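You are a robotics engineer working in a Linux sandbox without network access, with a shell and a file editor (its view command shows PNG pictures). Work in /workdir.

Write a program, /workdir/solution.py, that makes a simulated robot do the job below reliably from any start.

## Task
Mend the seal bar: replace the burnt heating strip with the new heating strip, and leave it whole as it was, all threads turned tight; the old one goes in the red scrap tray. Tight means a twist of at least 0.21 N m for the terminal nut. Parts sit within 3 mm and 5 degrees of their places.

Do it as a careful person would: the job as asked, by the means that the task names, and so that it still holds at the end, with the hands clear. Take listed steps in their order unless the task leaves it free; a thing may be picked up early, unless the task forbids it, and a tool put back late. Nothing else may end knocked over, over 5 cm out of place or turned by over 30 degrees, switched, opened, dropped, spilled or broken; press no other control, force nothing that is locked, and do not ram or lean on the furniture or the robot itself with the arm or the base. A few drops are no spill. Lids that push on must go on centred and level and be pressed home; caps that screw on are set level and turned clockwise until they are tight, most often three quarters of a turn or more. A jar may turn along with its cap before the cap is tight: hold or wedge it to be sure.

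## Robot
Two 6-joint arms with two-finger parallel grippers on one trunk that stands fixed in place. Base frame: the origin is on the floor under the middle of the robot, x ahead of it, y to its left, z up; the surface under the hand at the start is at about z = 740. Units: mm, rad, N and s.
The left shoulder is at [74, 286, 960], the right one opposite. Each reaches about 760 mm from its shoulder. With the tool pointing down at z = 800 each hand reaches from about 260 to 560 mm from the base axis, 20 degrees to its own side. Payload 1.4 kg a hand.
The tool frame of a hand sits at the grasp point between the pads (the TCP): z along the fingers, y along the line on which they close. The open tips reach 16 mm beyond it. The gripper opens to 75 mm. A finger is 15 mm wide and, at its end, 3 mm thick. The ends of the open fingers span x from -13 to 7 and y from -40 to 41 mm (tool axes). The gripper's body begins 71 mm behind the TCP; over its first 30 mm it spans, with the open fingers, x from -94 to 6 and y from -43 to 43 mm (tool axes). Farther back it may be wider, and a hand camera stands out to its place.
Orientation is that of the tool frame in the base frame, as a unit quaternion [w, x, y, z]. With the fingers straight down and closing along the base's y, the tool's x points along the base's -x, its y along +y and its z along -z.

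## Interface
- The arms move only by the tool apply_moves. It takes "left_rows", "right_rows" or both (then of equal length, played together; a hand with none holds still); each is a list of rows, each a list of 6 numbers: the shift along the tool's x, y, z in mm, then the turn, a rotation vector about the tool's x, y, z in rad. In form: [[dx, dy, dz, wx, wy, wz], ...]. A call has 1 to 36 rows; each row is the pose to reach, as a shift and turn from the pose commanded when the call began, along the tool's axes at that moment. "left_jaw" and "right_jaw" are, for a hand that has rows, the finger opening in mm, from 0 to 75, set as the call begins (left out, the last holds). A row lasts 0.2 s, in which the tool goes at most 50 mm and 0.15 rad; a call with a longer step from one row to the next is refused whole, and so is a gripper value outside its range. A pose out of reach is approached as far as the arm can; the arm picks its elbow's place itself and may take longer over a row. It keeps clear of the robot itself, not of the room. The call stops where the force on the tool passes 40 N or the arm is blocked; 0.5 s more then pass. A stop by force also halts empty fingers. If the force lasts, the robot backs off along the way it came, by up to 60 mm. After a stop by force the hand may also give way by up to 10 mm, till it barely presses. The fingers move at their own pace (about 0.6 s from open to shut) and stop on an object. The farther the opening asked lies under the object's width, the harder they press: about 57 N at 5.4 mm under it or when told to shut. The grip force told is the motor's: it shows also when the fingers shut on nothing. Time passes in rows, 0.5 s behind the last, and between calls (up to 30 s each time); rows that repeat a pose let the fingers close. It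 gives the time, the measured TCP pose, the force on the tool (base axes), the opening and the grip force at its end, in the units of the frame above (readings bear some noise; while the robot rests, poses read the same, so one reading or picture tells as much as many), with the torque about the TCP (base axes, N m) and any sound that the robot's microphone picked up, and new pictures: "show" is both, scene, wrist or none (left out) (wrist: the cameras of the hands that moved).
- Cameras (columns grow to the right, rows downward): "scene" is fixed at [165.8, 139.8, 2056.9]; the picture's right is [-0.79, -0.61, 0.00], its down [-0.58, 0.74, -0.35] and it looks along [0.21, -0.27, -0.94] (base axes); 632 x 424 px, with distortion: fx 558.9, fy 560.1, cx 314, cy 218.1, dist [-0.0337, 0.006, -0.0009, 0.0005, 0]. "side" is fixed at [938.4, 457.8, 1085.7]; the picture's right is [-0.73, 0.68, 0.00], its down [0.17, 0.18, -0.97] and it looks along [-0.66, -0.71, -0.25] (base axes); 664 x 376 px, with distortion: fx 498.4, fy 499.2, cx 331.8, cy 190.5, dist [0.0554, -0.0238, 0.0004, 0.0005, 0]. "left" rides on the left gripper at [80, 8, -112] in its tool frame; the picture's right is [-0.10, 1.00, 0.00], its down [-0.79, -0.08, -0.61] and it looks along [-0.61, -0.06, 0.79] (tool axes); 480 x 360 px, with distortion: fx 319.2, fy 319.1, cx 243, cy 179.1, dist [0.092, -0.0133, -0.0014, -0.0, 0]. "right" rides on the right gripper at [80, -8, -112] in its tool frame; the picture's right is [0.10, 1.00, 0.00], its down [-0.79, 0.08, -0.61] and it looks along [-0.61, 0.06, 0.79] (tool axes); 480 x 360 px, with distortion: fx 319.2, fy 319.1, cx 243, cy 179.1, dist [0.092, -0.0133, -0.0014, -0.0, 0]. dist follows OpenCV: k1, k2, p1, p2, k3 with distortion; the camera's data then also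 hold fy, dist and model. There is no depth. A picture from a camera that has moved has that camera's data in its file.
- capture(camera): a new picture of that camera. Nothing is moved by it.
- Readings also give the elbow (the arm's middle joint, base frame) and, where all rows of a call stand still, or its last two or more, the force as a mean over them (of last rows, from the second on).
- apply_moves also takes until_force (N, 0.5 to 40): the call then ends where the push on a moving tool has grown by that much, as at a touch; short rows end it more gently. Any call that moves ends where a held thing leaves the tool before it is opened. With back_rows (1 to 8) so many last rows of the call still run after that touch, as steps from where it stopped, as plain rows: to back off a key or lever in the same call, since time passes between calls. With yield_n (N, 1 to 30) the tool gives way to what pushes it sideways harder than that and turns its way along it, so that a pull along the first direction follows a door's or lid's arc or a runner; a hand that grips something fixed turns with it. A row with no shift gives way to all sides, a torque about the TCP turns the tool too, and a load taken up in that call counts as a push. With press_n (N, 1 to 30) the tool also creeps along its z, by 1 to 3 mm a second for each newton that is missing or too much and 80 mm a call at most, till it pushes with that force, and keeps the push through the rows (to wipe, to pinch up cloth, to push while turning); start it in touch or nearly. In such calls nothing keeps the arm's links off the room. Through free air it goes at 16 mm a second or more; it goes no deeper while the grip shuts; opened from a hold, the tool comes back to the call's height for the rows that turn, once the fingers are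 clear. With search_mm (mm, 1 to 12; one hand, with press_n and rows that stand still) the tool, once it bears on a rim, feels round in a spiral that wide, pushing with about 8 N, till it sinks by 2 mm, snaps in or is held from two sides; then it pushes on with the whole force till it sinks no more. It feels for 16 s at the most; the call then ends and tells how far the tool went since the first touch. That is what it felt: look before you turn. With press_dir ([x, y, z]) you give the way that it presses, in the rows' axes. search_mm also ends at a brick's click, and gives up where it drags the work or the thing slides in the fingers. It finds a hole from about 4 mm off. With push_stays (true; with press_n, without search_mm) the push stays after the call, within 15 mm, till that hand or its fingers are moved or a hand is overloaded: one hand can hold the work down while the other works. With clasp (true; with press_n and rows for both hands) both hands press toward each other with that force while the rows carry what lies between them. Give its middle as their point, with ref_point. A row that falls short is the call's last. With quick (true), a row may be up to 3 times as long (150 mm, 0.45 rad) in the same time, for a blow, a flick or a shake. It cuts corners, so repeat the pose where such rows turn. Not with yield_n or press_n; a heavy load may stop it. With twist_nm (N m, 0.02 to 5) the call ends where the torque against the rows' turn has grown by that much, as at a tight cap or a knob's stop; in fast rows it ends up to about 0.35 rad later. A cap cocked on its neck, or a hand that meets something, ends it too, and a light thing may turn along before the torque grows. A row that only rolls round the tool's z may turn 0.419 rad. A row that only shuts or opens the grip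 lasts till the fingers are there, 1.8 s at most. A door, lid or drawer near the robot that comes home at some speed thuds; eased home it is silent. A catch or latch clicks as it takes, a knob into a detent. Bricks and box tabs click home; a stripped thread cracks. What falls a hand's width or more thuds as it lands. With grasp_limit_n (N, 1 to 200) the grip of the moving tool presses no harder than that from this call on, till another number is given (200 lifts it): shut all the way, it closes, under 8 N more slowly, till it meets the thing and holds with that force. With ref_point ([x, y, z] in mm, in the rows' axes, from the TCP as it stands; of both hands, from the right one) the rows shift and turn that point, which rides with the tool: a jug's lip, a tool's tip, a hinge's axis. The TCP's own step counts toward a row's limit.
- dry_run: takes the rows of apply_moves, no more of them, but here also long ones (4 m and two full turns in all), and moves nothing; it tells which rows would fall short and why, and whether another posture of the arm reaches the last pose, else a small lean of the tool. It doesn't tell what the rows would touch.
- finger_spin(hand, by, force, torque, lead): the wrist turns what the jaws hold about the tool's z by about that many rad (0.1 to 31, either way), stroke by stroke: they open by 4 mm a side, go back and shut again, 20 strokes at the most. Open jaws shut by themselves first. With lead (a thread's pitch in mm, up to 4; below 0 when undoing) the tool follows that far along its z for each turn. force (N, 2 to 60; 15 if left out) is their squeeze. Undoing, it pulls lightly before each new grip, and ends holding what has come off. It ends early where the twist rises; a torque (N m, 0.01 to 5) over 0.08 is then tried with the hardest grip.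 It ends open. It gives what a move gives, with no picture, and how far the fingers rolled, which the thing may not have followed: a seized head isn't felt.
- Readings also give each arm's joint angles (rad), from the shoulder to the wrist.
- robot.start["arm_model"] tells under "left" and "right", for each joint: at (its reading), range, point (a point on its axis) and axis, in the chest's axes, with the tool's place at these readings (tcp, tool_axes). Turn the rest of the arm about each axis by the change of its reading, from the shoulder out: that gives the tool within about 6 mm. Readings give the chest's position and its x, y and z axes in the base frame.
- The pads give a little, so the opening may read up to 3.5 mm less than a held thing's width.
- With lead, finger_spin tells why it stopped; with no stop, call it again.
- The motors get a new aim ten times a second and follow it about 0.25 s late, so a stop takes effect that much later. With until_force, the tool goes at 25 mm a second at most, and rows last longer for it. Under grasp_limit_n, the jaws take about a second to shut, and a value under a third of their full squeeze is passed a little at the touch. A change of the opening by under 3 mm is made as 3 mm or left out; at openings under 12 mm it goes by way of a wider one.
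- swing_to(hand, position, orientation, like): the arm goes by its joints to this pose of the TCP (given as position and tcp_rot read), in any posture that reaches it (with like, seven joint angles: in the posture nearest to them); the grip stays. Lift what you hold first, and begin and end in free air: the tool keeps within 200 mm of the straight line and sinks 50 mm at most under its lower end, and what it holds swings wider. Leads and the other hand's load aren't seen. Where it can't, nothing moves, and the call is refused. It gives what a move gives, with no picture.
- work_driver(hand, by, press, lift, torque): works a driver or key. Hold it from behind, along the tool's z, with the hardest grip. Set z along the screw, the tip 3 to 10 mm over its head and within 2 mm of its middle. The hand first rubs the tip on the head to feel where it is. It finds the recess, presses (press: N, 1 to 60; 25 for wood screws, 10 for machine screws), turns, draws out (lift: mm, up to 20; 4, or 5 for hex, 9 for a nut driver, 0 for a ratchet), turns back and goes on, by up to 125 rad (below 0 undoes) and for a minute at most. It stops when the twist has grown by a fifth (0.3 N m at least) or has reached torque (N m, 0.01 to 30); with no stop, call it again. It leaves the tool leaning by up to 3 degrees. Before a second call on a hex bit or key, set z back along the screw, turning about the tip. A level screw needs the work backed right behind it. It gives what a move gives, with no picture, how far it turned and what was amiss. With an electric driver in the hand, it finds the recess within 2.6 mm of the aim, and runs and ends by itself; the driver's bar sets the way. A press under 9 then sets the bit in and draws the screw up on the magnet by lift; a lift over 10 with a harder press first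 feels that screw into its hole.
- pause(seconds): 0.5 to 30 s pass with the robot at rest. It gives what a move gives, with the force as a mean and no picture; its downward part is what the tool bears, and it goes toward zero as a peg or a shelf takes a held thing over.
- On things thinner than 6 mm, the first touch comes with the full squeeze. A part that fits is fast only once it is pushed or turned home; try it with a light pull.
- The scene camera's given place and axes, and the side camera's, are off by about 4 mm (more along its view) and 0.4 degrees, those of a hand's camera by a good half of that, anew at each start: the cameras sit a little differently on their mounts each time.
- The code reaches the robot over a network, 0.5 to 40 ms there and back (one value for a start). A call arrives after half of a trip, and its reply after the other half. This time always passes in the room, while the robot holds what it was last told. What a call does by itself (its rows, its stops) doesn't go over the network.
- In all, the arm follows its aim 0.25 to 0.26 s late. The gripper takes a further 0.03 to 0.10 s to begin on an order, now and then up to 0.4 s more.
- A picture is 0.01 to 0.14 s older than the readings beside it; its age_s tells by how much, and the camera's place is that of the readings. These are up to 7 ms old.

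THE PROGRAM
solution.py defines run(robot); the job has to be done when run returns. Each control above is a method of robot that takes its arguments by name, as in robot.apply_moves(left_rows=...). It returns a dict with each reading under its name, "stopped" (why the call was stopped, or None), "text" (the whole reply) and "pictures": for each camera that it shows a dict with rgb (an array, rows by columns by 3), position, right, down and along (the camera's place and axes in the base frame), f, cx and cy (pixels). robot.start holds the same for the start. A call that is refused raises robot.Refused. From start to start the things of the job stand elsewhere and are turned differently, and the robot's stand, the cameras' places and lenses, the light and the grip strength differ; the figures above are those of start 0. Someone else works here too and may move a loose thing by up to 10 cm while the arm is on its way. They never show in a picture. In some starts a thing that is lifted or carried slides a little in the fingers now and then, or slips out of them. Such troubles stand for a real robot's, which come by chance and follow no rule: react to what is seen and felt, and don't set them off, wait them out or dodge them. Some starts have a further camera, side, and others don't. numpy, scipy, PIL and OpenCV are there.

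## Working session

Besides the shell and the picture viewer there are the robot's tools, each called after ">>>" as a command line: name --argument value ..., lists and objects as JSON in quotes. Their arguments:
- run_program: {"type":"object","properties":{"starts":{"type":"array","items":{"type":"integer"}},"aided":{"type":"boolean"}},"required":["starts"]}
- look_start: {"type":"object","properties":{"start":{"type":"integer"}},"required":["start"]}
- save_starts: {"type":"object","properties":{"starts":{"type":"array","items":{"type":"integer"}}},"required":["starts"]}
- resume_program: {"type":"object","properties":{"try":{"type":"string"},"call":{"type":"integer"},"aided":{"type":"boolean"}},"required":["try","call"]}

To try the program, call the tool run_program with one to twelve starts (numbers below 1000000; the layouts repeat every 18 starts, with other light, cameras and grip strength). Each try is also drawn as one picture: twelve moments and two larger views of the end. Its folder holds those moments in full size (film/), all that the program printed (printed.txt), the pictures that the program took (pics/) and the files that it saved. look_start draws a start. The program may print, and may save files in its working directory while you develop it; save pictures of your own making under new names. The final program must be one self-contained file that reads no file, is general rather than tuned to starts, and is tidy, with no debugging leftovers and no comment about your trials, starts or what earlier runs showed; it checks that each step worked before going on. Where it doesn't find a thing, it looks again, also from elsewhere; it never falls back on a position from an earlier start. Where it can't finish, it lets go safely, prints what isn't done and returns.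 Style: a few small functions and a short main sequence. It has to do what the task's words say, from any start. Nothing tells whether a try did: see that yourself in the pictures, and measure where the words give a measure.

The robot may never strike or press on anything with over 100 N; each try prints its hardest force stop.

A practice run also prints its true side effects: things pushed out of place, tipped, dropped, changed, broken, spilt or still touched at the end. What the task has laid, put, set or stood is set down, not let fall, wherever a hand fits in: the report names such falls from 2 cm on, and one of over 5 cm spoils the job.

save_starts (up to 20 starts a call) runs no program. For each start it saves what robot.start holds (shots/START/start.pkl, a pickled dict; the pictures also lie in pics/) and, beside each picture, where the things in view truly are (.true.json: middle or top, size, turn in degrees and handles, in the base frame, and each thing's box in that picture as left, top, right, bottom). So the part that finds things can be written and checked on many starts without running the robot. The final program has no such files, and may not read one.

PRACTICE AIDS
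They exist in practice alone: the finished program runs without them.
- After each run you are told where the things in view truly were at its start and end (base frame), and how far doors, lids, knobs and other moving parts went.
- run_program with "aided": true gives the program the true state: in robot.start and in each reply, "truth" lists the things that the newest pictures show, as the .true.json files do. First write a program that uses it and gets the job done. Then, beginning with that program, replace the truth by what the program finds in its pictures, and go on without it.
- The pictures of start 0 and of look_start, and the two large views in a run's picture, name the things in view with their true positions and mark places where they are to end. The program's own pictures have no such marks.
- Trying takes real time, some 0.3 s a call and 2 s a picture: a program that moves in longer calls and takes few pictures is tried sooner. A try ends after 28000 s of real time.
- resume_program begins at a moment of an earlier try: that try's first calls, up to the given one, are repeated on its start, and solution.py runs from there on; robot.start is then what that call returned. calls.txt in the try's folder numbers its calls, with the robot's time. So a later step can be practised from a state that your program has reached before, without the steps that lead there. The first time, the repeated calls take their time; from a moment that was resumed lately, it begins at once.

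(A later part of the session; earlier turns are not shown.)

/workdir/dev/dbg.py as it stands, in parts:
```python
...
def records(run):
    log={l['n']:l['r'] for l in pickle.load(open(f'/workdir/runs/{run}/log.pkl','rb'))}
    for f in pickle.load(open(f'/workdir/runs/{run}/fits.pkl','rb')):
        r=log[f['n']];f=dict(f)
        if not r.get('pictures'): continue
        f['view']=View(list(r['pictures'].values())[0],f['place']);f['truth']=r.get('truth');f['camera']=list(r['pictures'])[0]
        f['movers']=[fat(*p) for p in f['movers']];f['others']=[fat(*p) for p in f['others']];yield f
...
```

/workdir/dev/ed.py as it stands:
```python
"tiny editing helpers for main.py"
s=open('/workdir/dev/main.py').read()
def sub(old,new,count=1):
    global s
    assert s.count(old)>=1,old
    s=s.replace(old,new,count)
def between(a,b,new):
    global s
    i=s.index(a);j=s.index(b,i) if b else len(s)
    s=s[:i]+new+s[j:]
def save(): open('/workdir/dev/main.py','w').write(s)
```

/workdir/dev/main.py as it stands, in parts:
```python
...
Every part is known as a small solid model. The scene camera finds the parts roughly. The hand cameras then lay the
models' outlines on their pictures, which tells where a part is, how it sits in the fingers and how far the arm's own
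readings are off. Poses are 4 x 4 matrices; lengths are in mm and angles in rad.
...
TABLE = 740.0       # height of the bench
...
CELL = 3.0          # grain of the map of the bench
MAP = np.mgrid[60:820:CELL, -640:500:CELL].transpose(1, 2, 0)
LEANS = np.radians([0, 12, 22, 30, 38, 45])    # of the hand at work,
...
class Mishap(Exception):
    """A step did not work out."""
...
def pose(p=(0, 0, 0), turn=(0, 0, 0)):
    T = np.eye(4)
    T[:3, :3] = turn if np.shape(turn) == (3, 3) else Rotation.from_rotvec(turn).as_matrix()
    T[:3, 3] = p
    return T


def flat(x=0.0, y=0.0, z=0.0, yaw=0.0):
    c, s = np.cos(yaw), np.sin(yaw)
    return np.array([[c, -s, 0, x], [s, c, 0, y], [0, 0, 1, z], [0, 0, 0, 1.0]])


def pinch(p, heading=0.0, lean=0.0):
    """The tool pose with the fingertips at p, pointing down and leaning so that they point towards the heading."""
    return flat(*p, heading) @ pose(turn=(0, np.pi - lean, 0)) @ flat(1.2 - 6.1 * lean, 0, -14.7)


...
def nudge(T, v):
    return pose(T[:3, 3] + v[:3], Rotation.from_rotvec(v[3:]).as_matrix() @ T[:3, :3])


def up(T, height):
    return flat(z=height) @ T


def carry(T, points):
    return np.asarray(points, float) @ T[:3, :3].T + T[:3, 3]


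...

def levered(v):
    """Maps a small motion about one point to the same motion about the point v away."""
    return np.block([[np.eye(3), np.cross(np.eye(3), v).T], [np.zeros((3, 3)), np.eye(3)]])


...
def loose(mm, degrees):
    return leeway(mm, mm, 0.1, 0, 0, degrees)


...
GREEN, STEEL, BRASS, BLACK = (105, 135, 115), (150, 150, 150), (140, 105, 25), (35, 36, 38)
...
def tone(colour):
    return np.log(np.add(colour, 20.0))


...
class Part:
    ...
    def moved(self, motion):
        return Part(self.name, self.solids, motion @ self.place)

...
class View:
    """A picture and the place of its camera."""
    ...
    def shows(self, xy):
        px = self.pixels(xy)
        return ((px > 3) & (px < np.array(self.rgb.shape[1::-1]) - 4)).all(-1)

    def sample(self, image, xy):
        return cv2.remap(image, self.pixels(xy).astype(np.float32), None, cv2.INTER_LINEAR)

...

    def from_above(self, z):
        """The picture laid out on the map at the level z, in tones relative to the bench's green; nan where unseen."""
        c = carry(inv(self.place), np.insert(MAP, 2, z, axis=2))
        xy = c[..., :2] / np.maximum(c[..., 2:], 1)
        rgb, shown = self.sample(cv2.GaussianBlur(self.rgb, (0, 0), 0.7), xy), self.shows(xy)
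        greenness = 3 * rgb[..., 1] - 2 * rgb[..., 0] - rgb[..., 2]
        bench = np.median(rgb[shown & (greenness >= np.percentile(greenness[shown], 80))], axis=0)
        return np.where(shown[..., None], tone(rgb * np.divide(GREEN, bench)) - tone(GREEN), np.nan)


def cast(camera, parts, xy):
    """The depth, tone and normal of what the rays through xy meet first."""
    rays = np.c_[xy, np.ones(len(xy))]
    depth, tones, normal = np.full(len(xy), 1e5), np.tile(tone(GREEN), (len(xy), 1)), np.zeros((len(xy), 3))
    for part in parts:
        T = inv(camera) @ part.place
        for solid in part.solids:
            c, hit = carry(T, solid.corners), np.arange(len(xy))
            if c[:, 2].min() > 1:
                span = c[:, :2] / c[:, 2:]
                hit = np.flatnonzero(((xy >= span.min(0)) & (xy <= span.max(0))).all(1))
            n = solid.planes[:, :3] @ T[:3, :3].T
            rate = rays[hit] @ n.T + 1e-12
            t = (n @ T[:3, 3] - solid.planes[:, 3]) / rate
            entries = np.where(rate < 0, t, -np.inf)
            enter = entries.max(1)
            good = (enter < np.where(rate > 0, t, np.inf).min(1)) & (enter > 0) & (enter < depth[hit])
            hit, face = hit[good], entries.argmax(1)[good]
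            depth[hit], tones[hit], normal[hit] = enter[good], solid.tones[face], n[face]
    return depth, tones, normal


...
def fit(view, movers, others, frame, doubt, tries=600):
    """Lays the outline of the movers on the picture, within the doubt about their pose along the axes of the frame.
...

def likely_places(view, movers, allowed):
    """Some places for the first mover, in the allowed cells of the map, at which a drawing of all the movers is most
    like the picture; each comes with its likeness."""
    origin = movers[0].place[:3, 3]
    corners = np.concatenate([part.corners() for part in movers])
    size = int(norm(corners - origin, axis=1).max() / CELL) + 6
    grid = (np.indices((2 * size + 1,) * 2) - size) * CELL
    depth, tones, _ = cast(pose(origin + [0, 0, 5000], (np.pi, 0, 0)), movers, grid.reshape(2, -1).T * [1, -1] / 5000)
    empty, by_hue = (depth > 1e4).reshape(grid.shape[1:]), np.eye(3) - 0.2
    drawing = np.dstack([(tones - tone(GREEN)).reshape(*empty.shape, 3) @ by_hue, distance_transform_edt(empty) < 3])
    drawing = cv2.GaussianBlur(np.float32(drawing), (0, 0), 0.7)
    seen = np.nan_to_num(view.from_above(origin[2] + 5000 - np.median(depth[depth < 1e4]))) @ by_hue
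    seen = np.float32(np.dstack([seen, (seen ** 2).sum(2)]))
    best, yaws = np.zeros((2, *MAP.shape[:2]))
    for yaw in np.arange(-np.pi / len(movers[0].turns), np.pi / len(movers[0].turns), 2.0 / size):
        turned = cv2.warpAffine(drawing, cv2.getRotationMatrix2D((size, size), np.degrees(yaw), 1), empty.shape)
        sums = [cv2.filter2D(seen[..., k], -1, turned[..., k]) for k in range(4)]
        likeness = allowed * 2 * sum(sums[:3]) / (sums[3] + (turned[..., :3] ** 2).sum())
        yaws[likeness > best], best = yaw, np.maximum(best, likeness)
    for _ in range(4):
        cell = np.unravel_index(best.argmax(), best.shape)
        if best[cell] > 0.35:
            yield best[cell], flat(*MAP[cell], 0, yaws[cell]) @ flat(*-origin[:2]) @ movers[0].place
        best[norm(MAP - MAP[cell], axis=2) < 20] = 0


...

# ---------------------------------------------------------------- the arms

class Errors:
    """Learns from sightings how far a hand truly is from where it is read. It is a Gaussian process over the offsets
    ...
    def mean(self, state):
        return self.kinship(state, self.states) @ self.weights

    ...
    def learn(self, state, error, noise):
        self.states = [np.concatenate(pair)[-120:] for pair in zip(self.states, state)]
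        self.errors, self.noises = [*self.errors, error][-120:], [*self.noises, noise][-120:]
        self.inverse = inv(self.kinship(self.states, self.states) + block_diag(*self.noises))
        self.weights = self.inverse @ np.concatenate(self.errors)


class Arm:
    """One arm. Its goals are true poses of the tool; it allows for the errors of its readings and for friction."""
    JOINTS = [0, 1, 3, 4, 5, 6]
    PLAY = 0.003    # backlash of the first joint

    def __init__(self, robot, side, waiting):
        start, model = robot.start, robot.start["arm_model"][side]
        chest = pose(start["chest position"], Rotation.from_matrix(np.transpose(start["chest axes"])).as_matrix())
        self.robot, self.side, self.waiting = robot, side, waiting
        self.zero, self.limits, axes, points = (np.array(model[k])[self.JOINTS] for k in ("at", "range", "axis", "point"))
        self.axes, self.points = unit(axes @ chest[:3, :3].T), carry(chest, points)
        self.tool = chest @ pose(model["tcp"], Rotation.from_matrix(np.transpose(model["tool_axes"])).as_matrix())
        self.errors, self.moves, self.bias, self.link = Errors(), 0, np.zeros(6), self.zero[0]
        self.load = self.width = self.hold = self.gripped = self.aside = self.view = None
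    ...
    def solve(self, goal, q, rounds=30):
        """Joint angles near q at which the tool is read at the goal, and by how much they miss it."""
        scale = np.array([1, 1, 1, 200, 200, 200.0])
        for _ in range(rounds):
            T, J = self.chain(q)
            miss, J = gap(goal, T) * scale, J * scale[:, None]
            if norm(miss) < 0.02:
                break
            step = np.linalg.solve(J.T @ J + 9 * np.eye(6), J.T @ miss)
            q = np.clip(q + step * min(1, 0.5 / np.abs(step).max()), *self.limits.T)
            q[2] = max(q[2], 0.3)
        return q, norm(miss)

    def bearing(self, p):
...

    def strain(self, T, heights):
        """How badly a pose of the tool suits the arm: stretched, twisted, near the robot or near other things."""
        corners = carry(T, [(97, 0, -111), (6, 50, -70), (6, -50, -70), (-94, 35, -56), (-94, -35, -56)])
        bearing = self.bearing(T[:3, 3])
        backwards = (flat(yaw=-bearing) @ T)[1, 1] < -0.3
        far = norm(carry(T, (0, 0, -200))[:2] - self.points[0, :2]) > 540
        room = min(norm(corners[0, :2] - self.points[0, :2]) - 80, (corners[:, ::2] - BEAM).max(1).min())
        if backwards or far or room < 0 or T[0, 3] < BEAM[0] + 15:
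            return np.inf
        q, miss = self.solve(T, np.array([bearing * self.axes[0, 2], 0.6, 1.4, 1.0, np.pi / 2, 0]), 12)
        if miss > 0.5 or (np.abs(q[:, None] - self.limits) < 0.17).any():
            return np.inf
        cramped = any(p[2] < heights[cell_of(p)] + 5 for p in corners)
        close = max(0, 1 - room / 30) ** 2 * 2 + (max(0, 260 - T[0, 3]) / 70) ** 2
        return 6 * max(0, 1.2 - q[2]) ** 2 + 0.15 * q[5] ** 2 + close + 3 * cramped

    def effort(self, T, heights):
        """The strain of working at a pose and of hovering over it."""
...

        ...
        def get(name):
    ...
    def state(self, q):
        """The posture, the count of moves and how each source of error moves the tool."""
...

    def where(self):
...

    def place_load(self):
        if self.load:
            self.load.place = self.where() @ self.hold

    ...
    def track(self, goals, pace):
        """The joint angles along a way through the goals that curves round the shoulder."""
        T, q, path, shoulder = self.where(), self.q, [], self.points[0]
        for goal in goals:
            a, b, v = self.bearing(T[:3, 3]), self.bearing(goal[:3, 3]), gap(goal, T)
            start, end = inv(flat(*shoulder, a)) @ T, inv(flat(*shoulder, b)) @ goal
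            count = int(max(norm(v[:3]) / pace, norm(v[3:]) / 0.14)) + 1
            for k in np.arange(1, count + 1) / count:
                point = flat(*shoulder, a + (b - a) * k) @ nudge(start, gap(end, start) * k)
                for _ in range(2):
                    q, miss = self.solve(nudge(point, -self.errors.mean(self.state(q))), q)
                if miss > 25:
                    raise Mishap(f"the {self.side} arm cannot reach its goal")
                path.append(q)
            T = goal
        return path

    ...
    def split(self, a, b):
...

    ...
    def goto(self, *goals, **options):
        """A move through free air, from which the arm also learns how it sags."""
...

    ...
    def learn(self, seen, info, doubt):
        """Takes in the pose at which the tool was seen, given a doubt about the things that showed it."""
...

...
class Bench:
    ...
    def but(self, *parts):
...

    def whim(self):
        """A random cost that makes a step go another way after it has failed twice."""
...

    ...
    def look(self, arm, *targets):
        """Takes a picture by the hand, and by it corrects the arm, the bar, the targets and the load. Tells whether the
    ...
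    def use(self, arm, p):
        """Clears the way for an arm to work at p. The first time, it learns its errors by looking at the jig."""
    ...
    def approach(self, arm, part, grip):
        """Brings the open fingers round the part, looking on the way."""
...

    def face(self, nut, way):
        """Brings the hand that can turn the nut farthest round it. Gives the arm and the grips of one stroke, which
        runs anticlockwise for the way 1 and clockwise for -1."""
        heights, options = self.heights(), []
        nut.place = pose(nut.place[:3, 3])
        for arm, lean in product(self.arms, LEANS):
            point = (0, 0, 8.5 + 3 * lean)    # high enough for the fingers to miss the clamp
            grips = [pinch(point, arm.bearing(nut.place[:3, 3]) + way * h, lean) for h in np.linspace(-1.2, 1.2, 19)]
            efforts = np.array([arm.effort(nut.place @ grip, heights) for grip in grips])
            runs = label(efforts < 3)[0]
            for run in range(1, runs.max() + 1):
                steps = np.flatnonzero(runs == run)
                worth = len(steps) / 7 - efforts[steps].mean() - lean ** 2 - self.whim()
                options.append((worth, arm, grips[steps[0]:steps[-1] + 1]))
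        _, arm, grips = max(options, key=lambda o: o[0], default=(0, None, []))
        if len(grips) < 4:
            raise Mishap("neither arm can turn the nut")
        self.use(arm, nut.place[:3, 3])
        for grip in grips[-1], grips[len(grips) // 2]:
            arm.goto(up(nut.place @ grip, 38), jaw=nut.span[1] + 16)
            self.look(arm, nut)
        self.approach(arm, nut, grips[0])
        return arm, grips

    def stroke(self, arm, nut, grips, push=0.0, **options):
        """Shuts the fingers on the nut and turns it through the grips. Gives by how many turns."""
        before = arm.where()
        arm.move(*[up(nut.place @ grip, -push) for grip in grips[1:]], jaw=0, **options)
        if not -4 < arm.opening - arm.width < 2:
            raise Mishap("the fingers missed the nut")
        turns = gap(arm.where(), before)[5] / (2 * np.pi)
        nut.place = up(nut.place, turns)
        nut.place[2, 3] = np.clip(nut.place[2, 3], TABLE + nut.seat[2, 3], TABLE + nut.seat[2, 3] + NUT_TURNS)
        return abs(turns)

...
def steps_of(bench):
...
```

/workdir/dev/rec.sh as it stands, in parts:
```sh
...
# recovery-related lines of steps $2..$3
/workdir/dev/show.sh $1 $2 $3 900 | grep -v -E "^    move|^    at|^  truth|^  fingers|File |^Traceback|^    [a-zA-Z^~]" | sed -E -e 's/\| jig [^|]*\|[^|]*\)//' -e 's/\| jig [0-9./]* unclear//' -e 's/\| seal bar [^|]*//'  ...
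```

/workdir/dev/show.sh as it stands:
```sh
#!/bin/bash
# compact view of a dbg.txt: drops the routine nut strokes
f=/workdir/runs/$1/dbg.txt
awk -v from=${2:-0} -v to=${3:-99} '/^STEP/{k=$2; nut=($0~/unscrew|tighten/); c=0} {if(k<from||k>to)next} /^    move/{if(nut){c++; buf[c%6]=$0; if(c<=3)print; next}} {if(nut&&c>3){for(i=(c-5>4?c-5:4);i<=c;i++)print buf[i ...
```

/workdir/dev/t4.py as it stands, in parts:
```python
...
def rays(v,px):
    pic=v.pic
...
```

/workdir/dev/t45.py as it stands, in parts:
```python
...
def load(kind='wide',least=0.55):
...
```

```bash
cd /workdir; dev/show.sh 040_start114 0 3 200 | head -70; cat > dev/t50.py <<'E'
import sys,pickle
sys.path.insert(0,'/workdir/dev')
import dbg
from dbg import *
np.set_printoptions(precision=2)
log=pickle.load(open('/workdir/runs/040_start114/log.pkl','rb'))
for l in log[20:28]+log[64:]:
    if 'right_joint angles' in l['r']: print(l['n'],np.array(l['r']['right_joint angles']),l['r']['right_position'])
print(np.array(log[0]['r']['arm_model']['right']['range']).T)
E
python3 dev/t50.py
```

```text
STEP 0 find the parts n=0 t=0
  search jig 0.85 [ 498.7 -144.3  740. ] 44.7 | 0.79 [ 498.3 -144.6  740. ] 44.7 | 0.66 [ 464.  -178.7  740. ] 44.8 | 0.66 [ 526.8 -116.5  740. ] 44.7
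  search scrap tray 0.88 [447.2  -3.4 740. ] 43.1 | 0.87 [446.9  -3.7 740. ] 43.1 | 0.86 [447.5  -3.1 740. ] 43.1 | 0.77 [415.8 -32.7 740. ] 43.1
  search new strip 0.75 [ 525.7 -253.8  754. ] 48.0 | 0.31 [ 498. -154.  754.] 44.9 | 0.26 [ 513. -139.  754.] 43.1 | 0.36 [ 486.1 -228.5  754. ] 63.9
  search strip rest 0.72 [ 546.9 -273.2  740. ] 48.2 | 0.60 [ 533.8 -261.   740. ] 47.0 | 0.74 [ 543.8 -269.9  740. ] 48.0 | 0.52 [ 532.9 -283.6  740. ] 43.8
  truth [('new heati', [537.0, -245.0, 756.0], -132.0, 0), ('non-stick', [510.0, -135.0, 775.0], -135.0, 0), ('end clamp', [616.0, -29.0, 787.0], -135.0, 0), ('end clamp', [403.0, -242.0, 787.0], 45.0
STEP 1 unscrew a nut n=3 t=0
  fingers 0.89 (1.5 0.1 -4.6|-0.0 -0.0 0.0)
  look 6  | jig 0.82/0.83 arm(-13.9 -8.6 3.1|0.1 -0.6 3.6) | seal bar 0.70 0.2 -0.0 0.0 -0.0°
  MISHAP 6 the right arm cannot reach its goal track<move<goto
    move 7 r  F [-2.2  0.3 -0.5] M 0.03 jaw 45.0
  MISHAP 7 the right arm cannot reach its goal track<move<goto
    move 8 r  F [-1.8 -0.5 -0.6] M -0.01 jaw 45.0
  fingers 0.89 (0.1 -0.0 -0.3|-0.0 0.0 0.0)
  look 10  | jig 0.81/0.82 arm(-13.6 -8.6 2.8|0.2 -0.4 3.6) | seal bar 0.67 0.4 -0.1 0.0 -0.1°
  look 12  | jig 0.64/0.65/0.78 arm(4.8 -4.0 -1.2|0.0 -0.6 -0.1) | seal bar 0.80 0.3 0.9 0.0 -0.2° | terminal  0.65 0.6 0.2 0.1 0.0°
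  look 14  | jig 0.64/0.65/0.66 arm(-5.1 1.3 -5.3|-0.3 0.9 0.5) | seal bar 0.79 -0.1 -0.3 0.0 0.1° | terminal  0.63 1.3 0.5 -0.2 0.0°
  look 16  | jig 0.70/0.74/0.71 arm(-1.0 0.8 -1.1|0.0 0.1 0.1) | seal bar 0.75 -0.0 0.0 0.0 -0.0° | terminal  0.66 0.9 -0.9 -1.2 0.0°
  look 18  | jig 0.68/0.69/0.70 arm(0.1 -1.4 -0.7|0.1 -0.2 -0.2) | seal bar 0.76 0.9 -0.3 0.0 0.1° | terminal  0.49 -0.2 -0.3 -0.7 0.0°
    move 19 r (0.4 0.2 -1.1|0.1 -0.1 0.2) F [-5.  -2.5  0.5] M 0.00 jaw 45.0
  face right lean 45 13
    move 65 r (-3.9 -0.7 -9.4|-0.4 0.6 -0.1) F [ 3.1  1.2 -1.2] M 0.02 jaw 39.6
    move 66 r (-0.3 -1.7 -4.3|-0.4 0.1 -0.3) F [-5.3 -1.2  0.3] M -0.04 jaw 26.7
    move 67 r (-2.6 0.1 -2.3|-0.2 0.3 0.0) F [-3.2 -2.   1.4] M 0.00 jaw 39.9
    move 68 r (-0.4 -0.6 -1.6|-0.0 0.1 -0.0) F [-3.7 -1.2  0.1] M -0.08 jaw 27.0
    move 69 r (-1.6 0.2 -3.0|0.1 -0.0 -0.2) F [ 3.4  1.6 -1.7] M 0.00 jaw 39.9
    move 70 r (0.8 0.1 -0.6|0.2 -0.2 0.1) F [4.4 1.6 1. ] M -0.05 jaw 27.0
  MISHAP 70 the right arm cannot reach its goal track<move<nut_height<unscrew<persist
    move 71 r  F [ 0.7 -0.2  0.1] M 0.00 jaw 45.0
  MISHAP 71 the right arm cannot reach its goal track<move<rise
    move 72 r  F [-0.3  1.4  0.6] M -0.01 jaw 45.0
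  fingers 0.84 (-0.2 -1.3 -0.8|0.0 -0.0 0.0)
  look 77  | jig 0.66/0.65/0.60 arm(-6.0 11.4 -4.2|3.5 -1.1 -3.5) | seal bar 0.79 0.6 -0.5 0.0 0.3°
  MISHAP 77 the left arm cannot reach its goal track<move<goto
    move 78 l  F [-1.3  1.4  0. ] M 0.02 jaw 45.0
  MISHAP 80 the right arm cannot reach its goal track<move<goto
  MISHAP 80 giving up after 6 attempts persist
Traceback (most recent call last):
  File "/workdir/dev/dbg.py", line 158, in go
    B.persist(step,*parts)
    ~~~~~~~~~^^^^^^^^^^^^^
  File "/workdir/dev/main.py", line 1239, in persist
    raise Mishap(f"giving up after {ATTEMPTS} attempts")
main.Mishap: giving up after 6 attempts

20 [ 0.34  1.36  0.    0.4   0.83  0.96 -0.67] [619.4, -26.3, 815.8]
21 [0.57 1.39 0.   0.35 0.87 2.16 0.81] [619.7, -19.3, 813.6]
22 [ 0.34  1.35  0.    0.44  0.82  0.97 -0.67] [618.7, -28.9, 814.2]
23 [0.57 1.36 0.   0.4  0.84 2.16 0.81] [619.3, -20.3, 812.8]
24 [ 0.34  1.37  0.    0.4   0.85  0.98 -0.68] [616.5, -30.1, 808.6]
25 [0.57 1.38 0.   0.37 0.86 2.16 0.81] [618.5, -20.0, 809.7]
26 [ 0.34  1.37  0.    0.39  0.85  0.97 -0.68] [617.8, -29.8, 809.6]
27 [0.57 1.36 0.   0.41 0.84 2.16 0.81] [617.9, -20.0, 814.6]
64 [ 0.34  1.39  0.    0.35  0.89  0.98 -0.68] [615.1, -31.1, 812.5]
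65 [0.57 1.36 0.   0.41 0.84 2.16 0.81] [617.2, -21.1, 813.0]
66 [ 0.34  1.36  0.    0.4   0.86  0.98 -0.68] [616.6, -31.8, 814.9]
67 [0.57 1.36 0.   0.38 0.87 2.16 0.81] [618.4, -20.3, 820.2]
68 [ 0.34  1.36  0.    0.39  0.86  0.97 -0.67] [616.5, -30.8, 817.8]
69 [0.57 1.35 0.   0.4  0.85 2.16 0.81] [619.5, -20.3, 819.6]
70 [ 0.34  1.36  0.    0.39  0.86  0.97 -0.68] [617.7, -30.1, 818.8]
71 [ 0.34  1.38  0.    0.36  0.89  0.97 -0.68] [616.2, -30.3, 817.5]
72 [ 0.34  1.38  0.    0.36  0.89  0.97 -0.68] [616.2, -30.3, 817.5]
73 [ 0.34  1.42  0.    0.31  0.98  0.99 -0.68] [600.9, -37.8, 800.9]
74 [-1.38 -0.15  0.    1.87  1.43  1.59  0.15] [98.9, -481.9, 1004.5]
75 [-1.38 -0.15  0.    1.87  1.43  1.59  0.15] [98.8, -481.6, 1004.4]
76 [-1.38 -0.15  0.    1.87  1.43  1.59  0.15] [98.8, -481.6, 1004.4]
78 [-1.38 -0.15  0.    1.87  1.43  1.59  0.15] [98.8, -481.6, 1004.4]
79 [-1.38 -0.15  0.    1.87  1.43  1.59  0.15] [98.8, -481.6, 1004.4]
80 [ 0.46 -0.09  0.    1.81  1.42  1.56  0.06] [239.8, -206.6, 1003.8]
[[-2.58 -1.54  0.    0.03 -1.54  0.03 -2.06]
 [ 3.02  2.06  0.    3.05  1.54  3.11  2.06]]
```

```bash
cd /workdir/dev; cat > /tmp/e1.py <<'E'
import sys; sys.path.insert(0,'/workdir/dev')
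from ed import *
# reach
sub('''            step = np.linalg.solve(J.T @ J + 9 * np.eye(6), J.T @ miss)
            q = np.clip(q + step * min(1, 0.5 / np.abs(step).max()), *self.limits.T)
            q[2] = max(q[2], 0.3)
''','''            give = inv(J.T @ J + 9 * np.eye(6))
            step = give @ J.T @ miss
            step += give[2] / give[2, 2] * max(0, self.STRETCHED - q[2] - step[2])
            q = np.clip(q + step / max(1, 2 * np.abs(step).max()), *self.limits.T)
''')
sub('''    PLAY = 0.003    # backlash of the first joint
''','''    PLAY = 0.003       # backlash of the first joint
    STRETCHED = 0.3    # the least bend of the elbow
''')
sub('''np.pi / 2, 0]), 12)
        if miss > 0.5''','''np.pi / 2, 0]), 6)
        q, miss = self.solve(self.misread(T, q), q, 6)
        if miss > 0.5''')
sub('''                    q, miss = self.solve(nudge(point, -self.errors.mean(self.state(q))), q)
                if miss > 25:''','''                    q, miss = self.solve(self.misread(point, q), q)
                if miss > 15:''')
sub('''    def place_load(self):''','''    def misread(self, T, q):
        """The pose that is read when the tool is truly at T, in a posture near q."""
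        return nudge(T, -self.errors.mean(self.state(q)))

    def place_load(self):''')
between('    def face(self, nut, way):','    def stroke(','''    def sweep(self, nut, way):
        """The arm that can turn the nut farthest, and the grips of one stroke. That runs anticlockwise for the way 1
        and clockwise for -1."""
        heights, options = self.heights(), []
        for arm, lean in product(self.arms, LEANS):
            point = (0, 0, 8.5 + 3 * lean)    # high enough for the fingers to miss the clamp
            grips = [pinch(point, arm.bearing(nut.place[:3, 3]) + way * h, lean) for h in np.linspace(-1.2, 1.2, 19)]
            efforts = np.array([arm.effort(nut.place @ grip, heights) for grip in grips])
            runs = label(efforts < 3)[0]
            for run in range(1, runs.max() + 1):
                steps = np.flatnonzero(runs == run)
                worth = len(steps) / 7 - efforts[steps].mean() - lean ** 2 - self.whim()
                options.append((worth, arm, grips[steps[0]:steps[-1] + 1]))
        _, arm, grips = max(options, key=lambda o: o[0], default=(0, None, []))
        if len(grips) < 4:
            raise Mishap("neither arm can turn the nut")
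        return arm, grips

    def face(self, nut, way):
        """Brings a hand round the nut to turn it. The choice is made again once that arm knows its errors."""
        nut.place = pose(nut.place[:3, 3])
        for _ in range(2):
            arm, grips = self.sweep(nut, way)
            self.use(arm, nut.place[:3, 3])
        for grip in grips[-1], grips[len(grips) // 2]:
            arm.goto(up(nut.place @ grip, 38), jaw=nut.span[1] + 16)
            self.look(arm, nut)
        self.approach(arm, nut, grips[0])
        return arm, grips

''')
save()
E
python3 /tmp/e1.py; cat > t51.py <<'E'
import sys,pickle,time,glob
sys.path.insert(0,'/workdir/dev')
import dbg,main
from dbg import *
import importlib.util
np.set_printoptions(precision=2)
def load(run,k=0):
    f=sorted(glob.glob(f'/workdir/runs/{run}/ck_*.pkl'),key=lambda s:int(s.split('ck_')[1][:-4]))[k]
    return pickle.load(open(f,'rb'))[1]
if __name__=='__main__':
    dbg.OUT=sys.stdout
    B=load('040_start114')
    H=B.heights();nut=B.nuts[0]
    for off in (0,10,16,22,28,34):
        for A in B.arms:
            A.errors=Errors()
            q=np.array([.45,1.3,.6,.85,1.5,0])*[1 if A.side=='right' else -1,1,1,1,1,1]
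            A.errors.learn(A.state(q),np.r_[-off*.9,-off*.44,0,0,0,0],np.eye(6)*1e-6)
        t=time.time()
        A,g=B.sweep(nut,1);print(off,A.side,len(g),np.degrees(np.arccos(-g[0][2,2])),np.array([A.effort(pose(nut.place[:3,3])@x,H) for x in g]),time.time()-t)
        nut.place=pose(nut.place[:3,3])
E
python3 t51.py; grep -h "face" ../runs/03[3-7]_start{24,42,78,6}/dbg.txt 2>/dev/null
```

```text
0 right 10 45.00000000000001 [ inf  inf 8.35 1.65 0.58 0.18 0.04 0.01 0.   0.  ] 0.24584507942199707
10 right 11 45.00000000000001 [1.17 0.46 0.17 0.06 0.02 0.01 0.02 0.06 0.17 0.46 1.16] 0.31877851486206055
16 right 11 45.00000000000001 [1.72 0.74 0.32 0.14 0.07 0.05 0.07 0.14 0.32 0.74 1.72] 0.3249204158782959
22 right 11 45.00000000000001 [2.54 1.13 0.55 0.29 0.18 0.15 0.18 0.29 0.55 1.13 2.55] 0.3209547996520996
28 right 9 45.00000000000001 [1.68 0.88 0.51 0.35 0.3  0.35 0.51 0.88 1.69] 0.3097083568572998
34 right 9 45.00000000000001 [2.52 1.34 0.83 0.6  0.54 0.6  0.83 1.35 2.54] 0.297255277633667
  face right lean 45 11
  face right lean 0 19
  face right lean 45 11
  face right lean 0 19
```

```bash
cd /workdir/dev; cat > /tmp/e1.py <<'E'
import sys; sys.path.insert(0,'/workdir/dev')
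from ed import *
sub('label(efforts < 3)','label(efforts < 2)')
between('    def from_above(self, z):','def cast(','''    def rays(self, z):
        """The rays to the cells of the map at the level z."""
        c = carry(inv(self.place), np.insert(MAP, 2, z, axis=2))
        return c[..., :2] / np.maximum(c[..., 2:], 1)

    def from_above(self, z):
        """The picture laid out on the map at the level z, in tones relative to the bench's green; nan where unseen."""
        rgb, shown = self.sample(cv2.GaussianBlur(self.rgb, (0, 0), 0.7), self.rays(z)), self.shows(self.rays(z))
        greenness = 3 * rgb[..., 1] - 2 * rgb[..., 0] - rgb[..., 2]
        bench = np.median(rgb[shown & (greenness >= np.percentile(greenness[shown], 80))], axis=0)
        return np.where(shown[..., None], tone(rgb * np.divide(GREEN, bench)) - tone(GREEN), np.nan)

    def drawn(self, parts, z):
        """The same as it would be with nothing but the parts on the bench."""
        tones = cast(self.place, parts, self.rays(z).reshape(-1, 2))[1] - tone(GREEN)
        return cv2.GaussianBlur(tones.reshape(*MAP.shape[:2], 3), (0, 0), 0.9)


''')
between('def likely_places(','# ---------------------------------------------------------------- the arms','''def likely_places(view, movers, allowed, backdrop):
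    """Some places for the first mover, in the allowed cells of the map, at which a drawing of all the movers best
    explains how the picture differs from the backdrop; each comes with its likeness."""
    origin = movers[0].place[:3, 3]
    corners = np.concatenate([part.corners() for part in movers])
    size = int(norm(corners - origin, axis=1).max() / CELL) + 6
    grid = (np.indices((2 * size + 1,) * 2) - size) * CELL
    depth, tones, _ = cast(pose(origin + [0, 0, 5000], (np.pi, 0, 0)), movers, grid.reshape(2, -1).T * [1, -1] / 5000)
    solid, by_hue = (depth < 1e4).reshape(grid.shape[1:]), np.eye(3) - 0.2
    drawing = np.dstack([(tones - tone(GREEN)).reshape(*solid.shape, 3) @ by_hue, solid, distance_transform_edt(~solid) < 3])
    drawing = cv2.GaussianBlur(np.float32(drawing), (0, 0), 0.7)
    level = origin[2] + 5000 - np.median(depth[depth < 1e4])
    behind = np.nan_to_num(backdrop(level)) @ by_hue
    change = np.nan_to_num(view.from_above(level)) @ by_hue - behind
    seen = np.float32(np.dstack([2 * change, -2 * dot(change, behind), dot(change, change), -2 * behind, dot(behind, behind)]))
    best, yaws = np.zeros((2, *MAP.shape[:2]))
    for yaw in np.arange(-np.pi / len(movers[0].turns), np.pi / len(movers[0].turns), 2.0 / size):
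        turned = cv2.warpAffine(drawing, cv2.getRotationMatrix2D((size, size), np.degrees(yaw), 1), solid.shape)
        tones, covered, near = np.split(turned, [3, 4], axis=2)
        kernels = np.dstack([tones, covered, near, tones * covered, covered ** 2])
        sums = [cv2.filter2D(seen[..., k], -1, kernels[..., k]) for k in range(9)]
        likeness = allowed * sum(sums[:4]) / (sum(sums[4:]) + 1.05 * (tones ** 2).sum())
        yaws[likeness > best], best = yaw, np.maximum(best, likeness)
    for _ in range(4):
        cell = np.unravel_index(best.argmax(), best.shape)
        if best[cell] > 0.35:
            yield best[cell], flat(*MAP[cell], 0, yaws[cell]) @ flat(*-origin[:2]) @ movers[0].place
        best[norm(MAP - MAP[cell], axis=2) < 20] = 0


def search(view, movers, others, allowed, backdrop):
    """Motions that bring the movers to where the picture seems to show them, each with how surely it does."""
    for likeness, place in likely_places(view, movers, allowed, backdrop):
        ray = carry(inv(view.place), place[:3, 3])
        nearer = cast(view.place, others, ray[None, :2] / ray[2])[0][0] / ray[2]
        for scale in [1] + [nearer] * int(movers[0].lost and nearer < 1):    # a lost part may lie on top of something
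            place[:3, 3] = carry(view.place, ray * scale)
            rough = place @ inv(movers[0].place)
            fine, share, _ = fit(view, [part.moved(rough) for part in movers], others, pose(place[:3, 3]), loose(6, 1.5))
            yield (likeness + share) / 2, fine @ rough


''')
sub('''def levered(v):''','''def dot(a, b):
    return (a * b).sum(-1)


def levered(v):''')
save()
E
python3 /tmp/e1.py; cat > t52.py <<'E'
import sys,pickle,time,glob,re
sys.path.insert(0,'/workdir/dev')
import main
from main import *
np.set_printoptions(precision=0,suppress=True)
def cks(run): return sorted((int(s.split('ck_')[1][:-4]),s) for s in glob.glob(f'/workdir/runs/{run}/ck_*.pkl'))
def cases(run):
    log=pickle.load(open(f'/workdir/runs/{run}/log.pkl','rb'));C=cks(run)
    scenes=[l for l in log if l['call']=='capture' and l['kw']['camera']=='scene']
    B0=pickle.load(open(C[0][1],'rb'))[1];V0=View([l for l in scenes if l['n']<=C[0][0]][-1]['r']['pictures']['scene'])
    for i,l in enumerate(log):
        if l['call']=='pause':
            nxt=[s for s in scenes if s['n']>l['n']+1]
            k,B=pickle.load(open([c for c in C if c[0]<l['n']][-1][1],'rb'))
            st=steps_of(B)[k];part=st[2] if len(st)>2 else B.old
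            if nxt: yield k,B0,V0,B,part,nxt[0]
if __name__=='__main__':
  for run in sys.argv[1:]:
    for k,B0,V0,B,part,l in cases(run):
        V=View(l['r']['pictures']['scene']);last=part.place;part.place=flat(z=TABLE);part.lost=True
        off=B0.bar.place[:2,3]-[t for t in pickle.load(open(f'/workdir/shots/{int(run.split("start")[1])%18}/start.pkl','rb')).get('truth',[]) or [dict(name='cover',centre=B0.bar.place[:3,3])] if 'cover' in t['name']][0]['centre'][:2]
        bd=lambda z: V0.from_above(z)+V0.drawn(B.but(part),z)-V0.drawn(B0.parts,z)
        t=time.time();r=list(likely_places(V,[part],MAP[...,0]>0,bd))
        nm=part.name[:3] if part.tail>150 else part.name[-4:]
        print(run,k,part.name,'last',last[:3,3],'true',[(np.array(t['centre']),t.get('tilt')) for t in l['r']['truth'] if nm in t['name'] and 'centre' in t and 'frame' not in t['name']].__str__().replace('array','').replace(' ',''),'\n     ',' | '.join('%.2f %s'%(w,P[:2,3]) for w,P in r),'%.1fs'%(time.time()-t))
E
python3 t52.py $(ls ../runs | grep ^038)
```

```text
038_start0 5 end clamp last [ 546. -101.  780.] true [(([545.,-99.,787.]),0),(([332.,-312.,787.]),0)] 
      0.90 [ 546. -115.] | 0.80 [ 564. -106.] | 0.72 [546. -94.] | 0.65 [ 528. -124.] 2.7s
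038_start0 6 end clamp last [ 322. -325.  780.] true [(([300.,-418.,747.]),0),(([382.,-450.,747.]),0)] 
      0.92 [ 378. -445.] | 0.83 [ 369. -463.] | 0.65 [ 357. -445.] | 0.64 [ 369. -427.] 2.7s
038_start0 7 cover last [ 433. -213.  767.] true [(([490.,-214.,750.]),167)] 
      0.69 [ 483. -220.] | 0.67 [ 498. -205.] | 0.66 [ 468. -235.] | 0.65 [ 513. -190.] 4.6s
038_start0 8 burnt strip last [ 435. -214.  776.] true [(([370.,-77.,746.]),180)] 
      0.83 [366. -85.] | 0.60 [381. -70.] | 0.58 [ 351. -100.] | 0.54 [396. -55.] 5.8s
038_start1 5 end clamp last [553.  43. 780.] true [(([620.,-149.,747.]),180),(([333.,-171.,787.]),0)] 
      0.91 [ 615. -145.] | 0.82 [ 633. -154.] | 0.69 [ 615. -166.] | 0.62 [ 624. -127.] 4.7s
038_start1 6 end clamp last [ 329. -180.  780.] true [(([291.,-389.,747.]),0),(([332.,-171.,787.]),0)] 
      0.89 [ 333. -184.] | 0.83 [ 318. -199.] | 0.67 [ 351. -175.] | 0.66 [ 342. -202.] 2.7s
038_start1 7 cover last [442. -68. 767.] true [(([452.,-114.,750.]),170)] 
      0.75 [ 456. -115.] | 0.72 [ 441. -130.] | 0.71 [ 471. -100.] | 0.69 [ 426. -145.] 5.2s
038_start1 8 burnt strip last [441. -68. 776.] true [(([388.,-5.,742.]),180)] 
      0.87 [390.  -7.] | 0.66 [375. -22.] | 0.64 [405.   8.] | 0.62 [360. -37.] 6.3s
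038_start10 5 end clamp last [ 405. -200.  780.] true [(([405.,115.,787.]),0),(([484.,-246.,747.]),180)] 
      0.88 [ 477. -247.] | 0.81 [234. 362.] | 0.81 [159. 305.] | 0.78 [ 498. -250.] 3.0s
038_start10 6 end clamp last [403. 117. 780.] true [(([354.,-3.,747.]),0),(([484.,-243.,747.]),180)] 
      0.81 [156. 308.] | 0.81 [357. -13.] | 0.81 [231. 365.] | 0.77 [237. 344.] 2.7s
038_start12 5 end clamp last [ 515. -197.  780.] true [(([506.,115.,787.]),0),(([450.,-305.,747.]),0)] 
      0.90 [ 450. -304.] | 0.80 [ 471. -307.] | 0.64 [ 459. -286.] | 0.61 [ 456. -325.] 3.0s
038_start12 6 end clamp last [516. 120. 780.] true [(([522.,288.,747.]),0),(([450.,-307.,747.]),0)] 
      0.91 [534. 287.] | 0.83 [525. 269.] | 0.64 [546. 269.] | 0.62 [543. 305.] 3.2s
038_start12 7 cover last [514. -38. 767.] true [(([506.,-37.,775.]),0)] 
      0.87 [519. -43.] | 0.86 [519. -64.] | 0.86 [519. -22.] | 0.84 [519. -85.] 4.2s
038_start2 5 end clamp last [487. -26. 780.] true [(([474.,-28.,787.]),0),(([261.,-240.,787.]),0)] 
      0.90 [483. -46.] | 0.87 [189. 194.] | 0.79 [492. -28.] | 0.78 [210. 197.] 3.1s
038_start2 6 end clamp last [ 262. -249.  780.] true [(([292.,-481.,747.]),0),(([261.,-241.,787.]),0)] 
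      0.89 [ 270. -259.] | 0.89 [198. 182.] | 0.83 [207. 200.] | 0.82 [ 252. -268.] 3.5s
038_start2 7 cover last [ 374. -137.  767.] true [(([398.,-155.,750.]),11)] 
      0.80 [ 405. -154.] | 0.77 [ 420. -139.] | 0.76 [ 390. -169.] | 0.75 [ 435. -121.] 6.7s
038_start2 8 burnt strip last [ 375. -138.  776.] true [(([368.,-135.,778.]),0)] 
      0.63 [ 378. -157.] | 0.50 [ 456. -247.] | 0.50 [ 363. -175.] | 0.50 [ 480. -226.] 7.3s
038_start2 9 new strip last [ 441. -197.  754.] true [(([435.,-196.,756.]),0)] 
      0.88 [ 444. -205.] | 0.60 [ 429. -220.] | 0.60 [ 306. -472.] | 0.60 [ 459. -190.] 6.1s
038_start2 10 cover last [ 477. -233.  754.] true [(([469.,-230.,762.]),0)] 
      0.86 [ 477. -238.] | 0.83 [ 462. -253.] | 0.83 [ 492. -223.] | 0.79 [ 447. -268.] 6.3s
038_start3 5 end clamp last [474. -93. 780.] true [(([477.,-101.,800.]),13),(([262.,-311.,787.]),0)] 
      0.93 [ 477. -112.] | 0.86 [486. -94.] | 0.72 [ 498. -112.] | 0.68 [ 486. -130.] 3.6s
038_start3 6 end clamp last [ 250. -317.  780.] true [(([271.,-574.,747.]),0),(([262.,-311.,787.]),0)] 
      0.88 [ 258. -319.] | 0.81 [ 243. -334.] | 0.71 [ 267. -301.] | 0.64 [ 240. -310.] 3.7s
038_start3 7 cover last [ 363. -204.  767.] true [(([405.,-242.,748.]),180)] 
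      0.75 [ 399. -241.] | 0.72 [ 414. -226.] | 0.70 [ 381. -256.] | 0.69 [ 429. -211.] 4.6s
038_start3 8 burnt strip last [ 362. -205.  776.] true [(([369.,-205.,778.]),0)] 
      0.59 [ 366. -214.] | 0.55 [ 468. -532.] | 0.54 [ 447. -325.] | 0.54 [ 483. -517.] 5.7s
038_start3 9 new strip last [ 417. -274.  754.] true [(([425.,-279.,756.]),0)] 
      0.84 [ 420. -280.] | 0.61 [ 345. -235.] | 0.59 [ 402. -292.] | 0.59 [ 639. -298.] 6.0s
038_start3 10 cover last [ 449. -309.  754.] true [(([459.,-307.,762.]),180)] 
      0.82 [ 456. -307.] | 0.78 [ 441. -322.] | 0.78 [ 474. -292.] | 0.75 [ 489. -277.] 5.0s
038_start5 5 end clamp last [345. -45. 780.] true [(([355.,265.,787.]),0),(([355.,-37.,787.]),0)] 
      0.91 [339. -31.] | 0.87 [177. 431.] | 0.84 [156. 434.] | 0.83 [339. -52.] 3.0s
038_start6 5 end clamp last [626. -15. 780.] true [(([616.,-27.,787.]),0),(([403.,-240.,787.]),0)] 
      0.90 [633. -16.] | 0.84 [648.  -1.] | 0.71 [615. -25.] | 0.68 [651. -25.] 3.0s
038_start6 6 end clamp last [ 402. -238.  780.] true [(([411.,-434.,747.]),0),(([379.,-170.,747.]),180)] 
      0.88 [ 384. -166.] | 0.79 [ 375. -148.] | 0.65 [ 363. -166.] | 0.63 [ 375. -184.] 3.0s
038_start6 7 cover last [ 515. -126.  767.] true [(([508.,-136.,775.]),0)] 
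      0.89 [ 522. -124.] | 0.88 [ 507. -139.] | 0.87 [ 537. -109.] | 0.85 [552. -94.] 4.6s
038_start6 8 burnt strip last [ 515. -126.  776.] true [(([509.,-135.,778.]),0)] 
      0.56 [ 534. -121.] | 0.45 [ 582. -262.] | 0.40 [ 519. -136.] | 0.39 [ 549. -106.] 8.6s
038_start6 9 new strip last [ 542. -237.  754.] true [(([486.,-96.,744.]),172)] 
      0.86 [492. -85.] | 0.59 [ 477. -100.] | 0.56 [507. -70.] | 0.56 [ 513. -106.] 6.2s
038_start6 10 cover last [ 582. -269.  754.] true [(([595.,-264.,760.]),89)] 
      0.84 [ 603. -256.] | 0.82 [ 612. -238.] | 0.81 [ 591. -274.] | 0.78 [ 624. -220.] 4.9s
```

```bash
cd /workdir/runs; for r in 038_*; do awk -v r=$r '/^STEP/{k=$2} /DROP/{print r,k,$0}' $r/dbg.txt; done | sed -E -e 's/\.0([],)])/\1/g' -e "s/'[a-z -]{9}', //g" -e 's/ +/ /g' -e 's/, /,/g' -e 's/038_start//' -e 's/DROP //' | sort -k2,2n | cut -c1-140
```

```text
0 5 end clamp at [ 545.7 -100.1 817.5] -> [([545,-99,787],-136,0),([332,-312,787],45,0)]
1 5 end clamp at [565.1 27.8 828.9] -> [([620,-149,747],-43,180),([333,-171,787],45,0)]
10 5 end clamp at [ 442.4 -223. 828. ] -> [([405,115,787],-90,0),([484,-246,747],-16,180)]
12 5 end clamp at [ 450.3 -309.7 823.8] -> [([506,115,787],-89,0),([450,-305,747],0,0)]
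2 5 end clamp at [485.6 -25.6 809.1] -> [([474,-28,787],-137,0),([261,-240,787],46,0)]
3 5 end clamp at [476.1 -93.4 811.4] -> [([477,-101,800],-117,13),([262,-311,787],45,0)]
5 5 end clamp at [345.4 -44.4 828.6] -> [([355,265,787],-91,0),([355,-37,787],89,0)]
6 5 end clamp at [626.3 -13.5 826.5] -> [([616,-27,787],-137,0),([403,-240,787],46,0)]
0 6 end clamp at [ 323.7 -376.6 828.4] -> [([300,-418,747],134,0),([382,-450,747],-107,0)]
1 6 end clamp at [ 329.2 -178.3 827. ] -> [([291,-389,747],135,0),([332,-171,787],46,0)]
10 6 end clamp at [403.4 114.7 828.6] -> [([354,-3,747],100,0),([484,-243,747],0,180)]
12 6 end clamp at [519.1 129.5 832.2] -> [([522,288,747],-104,0),([450,-307,747],1,0)]
2 6 end clamp at [ 264. -247.3 825.9] -> [([292,-481,747],135,0),([261,-241,787],48,0)]
3 6 end clamp at [ 252.1 -314.3 809.8] -> [([271,-574,747],112,0),([262,-311,787],46,0)]
6 6 end clamp at [ 360.6 -204.1 827.3] -> [([411,-434,747],158,0),([379,-170,747],125,180)]
0 7 cover at [ 511.4 -250.4 834.6] -> [([490,-214,750],-135,167)]
1 7 cover at [ 465.9 -115.7 829.8] -> [([452,-114,750],-134,170)]
12 7 cover at [514.9 -40. 799.9] -> [([506,-37,775],-90,0)]
2 7 cover at [ 419.9 -170. 830.7] -> [([398,-155,750],-133,11)]
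3 7 cover at [ 377.2 -215.7 830.3] -> [([405,-242,748],-137,180)]
6 7 cover at [ 513. -126.9 795.2] -> [([508,-136,775],-135,0)]
0 8 burnt strip at [ 391.8 -108.5 827.9] -> [([370,-77,746],-134,180)]
1 8 burnt strip at [428.7 -52.1 827.3] -> [([388,-5,742],-135,180)]
2 8 burnt strip at [ 375.9 -136.1 820.8] -> [([368,-135,778],-135,0)]
3 8 burnt strip at [ 364.2 -203.8 821.9] -> [([369,-205,778],-135,0)]
6 8 burnt strip at [ 513.8 -125.8 823.3] -> [([509,-135,778],-135,0)]
2 9 new strip at [ 440.6 -199.2 780.9] -> [([435,-196,756],-136,0)]
3 9 new strip at [ 418.9 -278.9 791.9] -> [([425,-279,756],-140,0)]
6 9 new strip at [ 513. -124.6 837.8] -> [([486,-96,744],-133,172)]
2 10 cover at [ 475.5 -233.7 780.8] -> [([469,-230,762],-135,0)]
3 10 cover at [ 451.4 -304.3 797.5] -> [([459,-307,762],-139,180)]
6 10 cover at [ 592.5 -254.8 783.8] -> [([595,-264,760],-118,89)]
```

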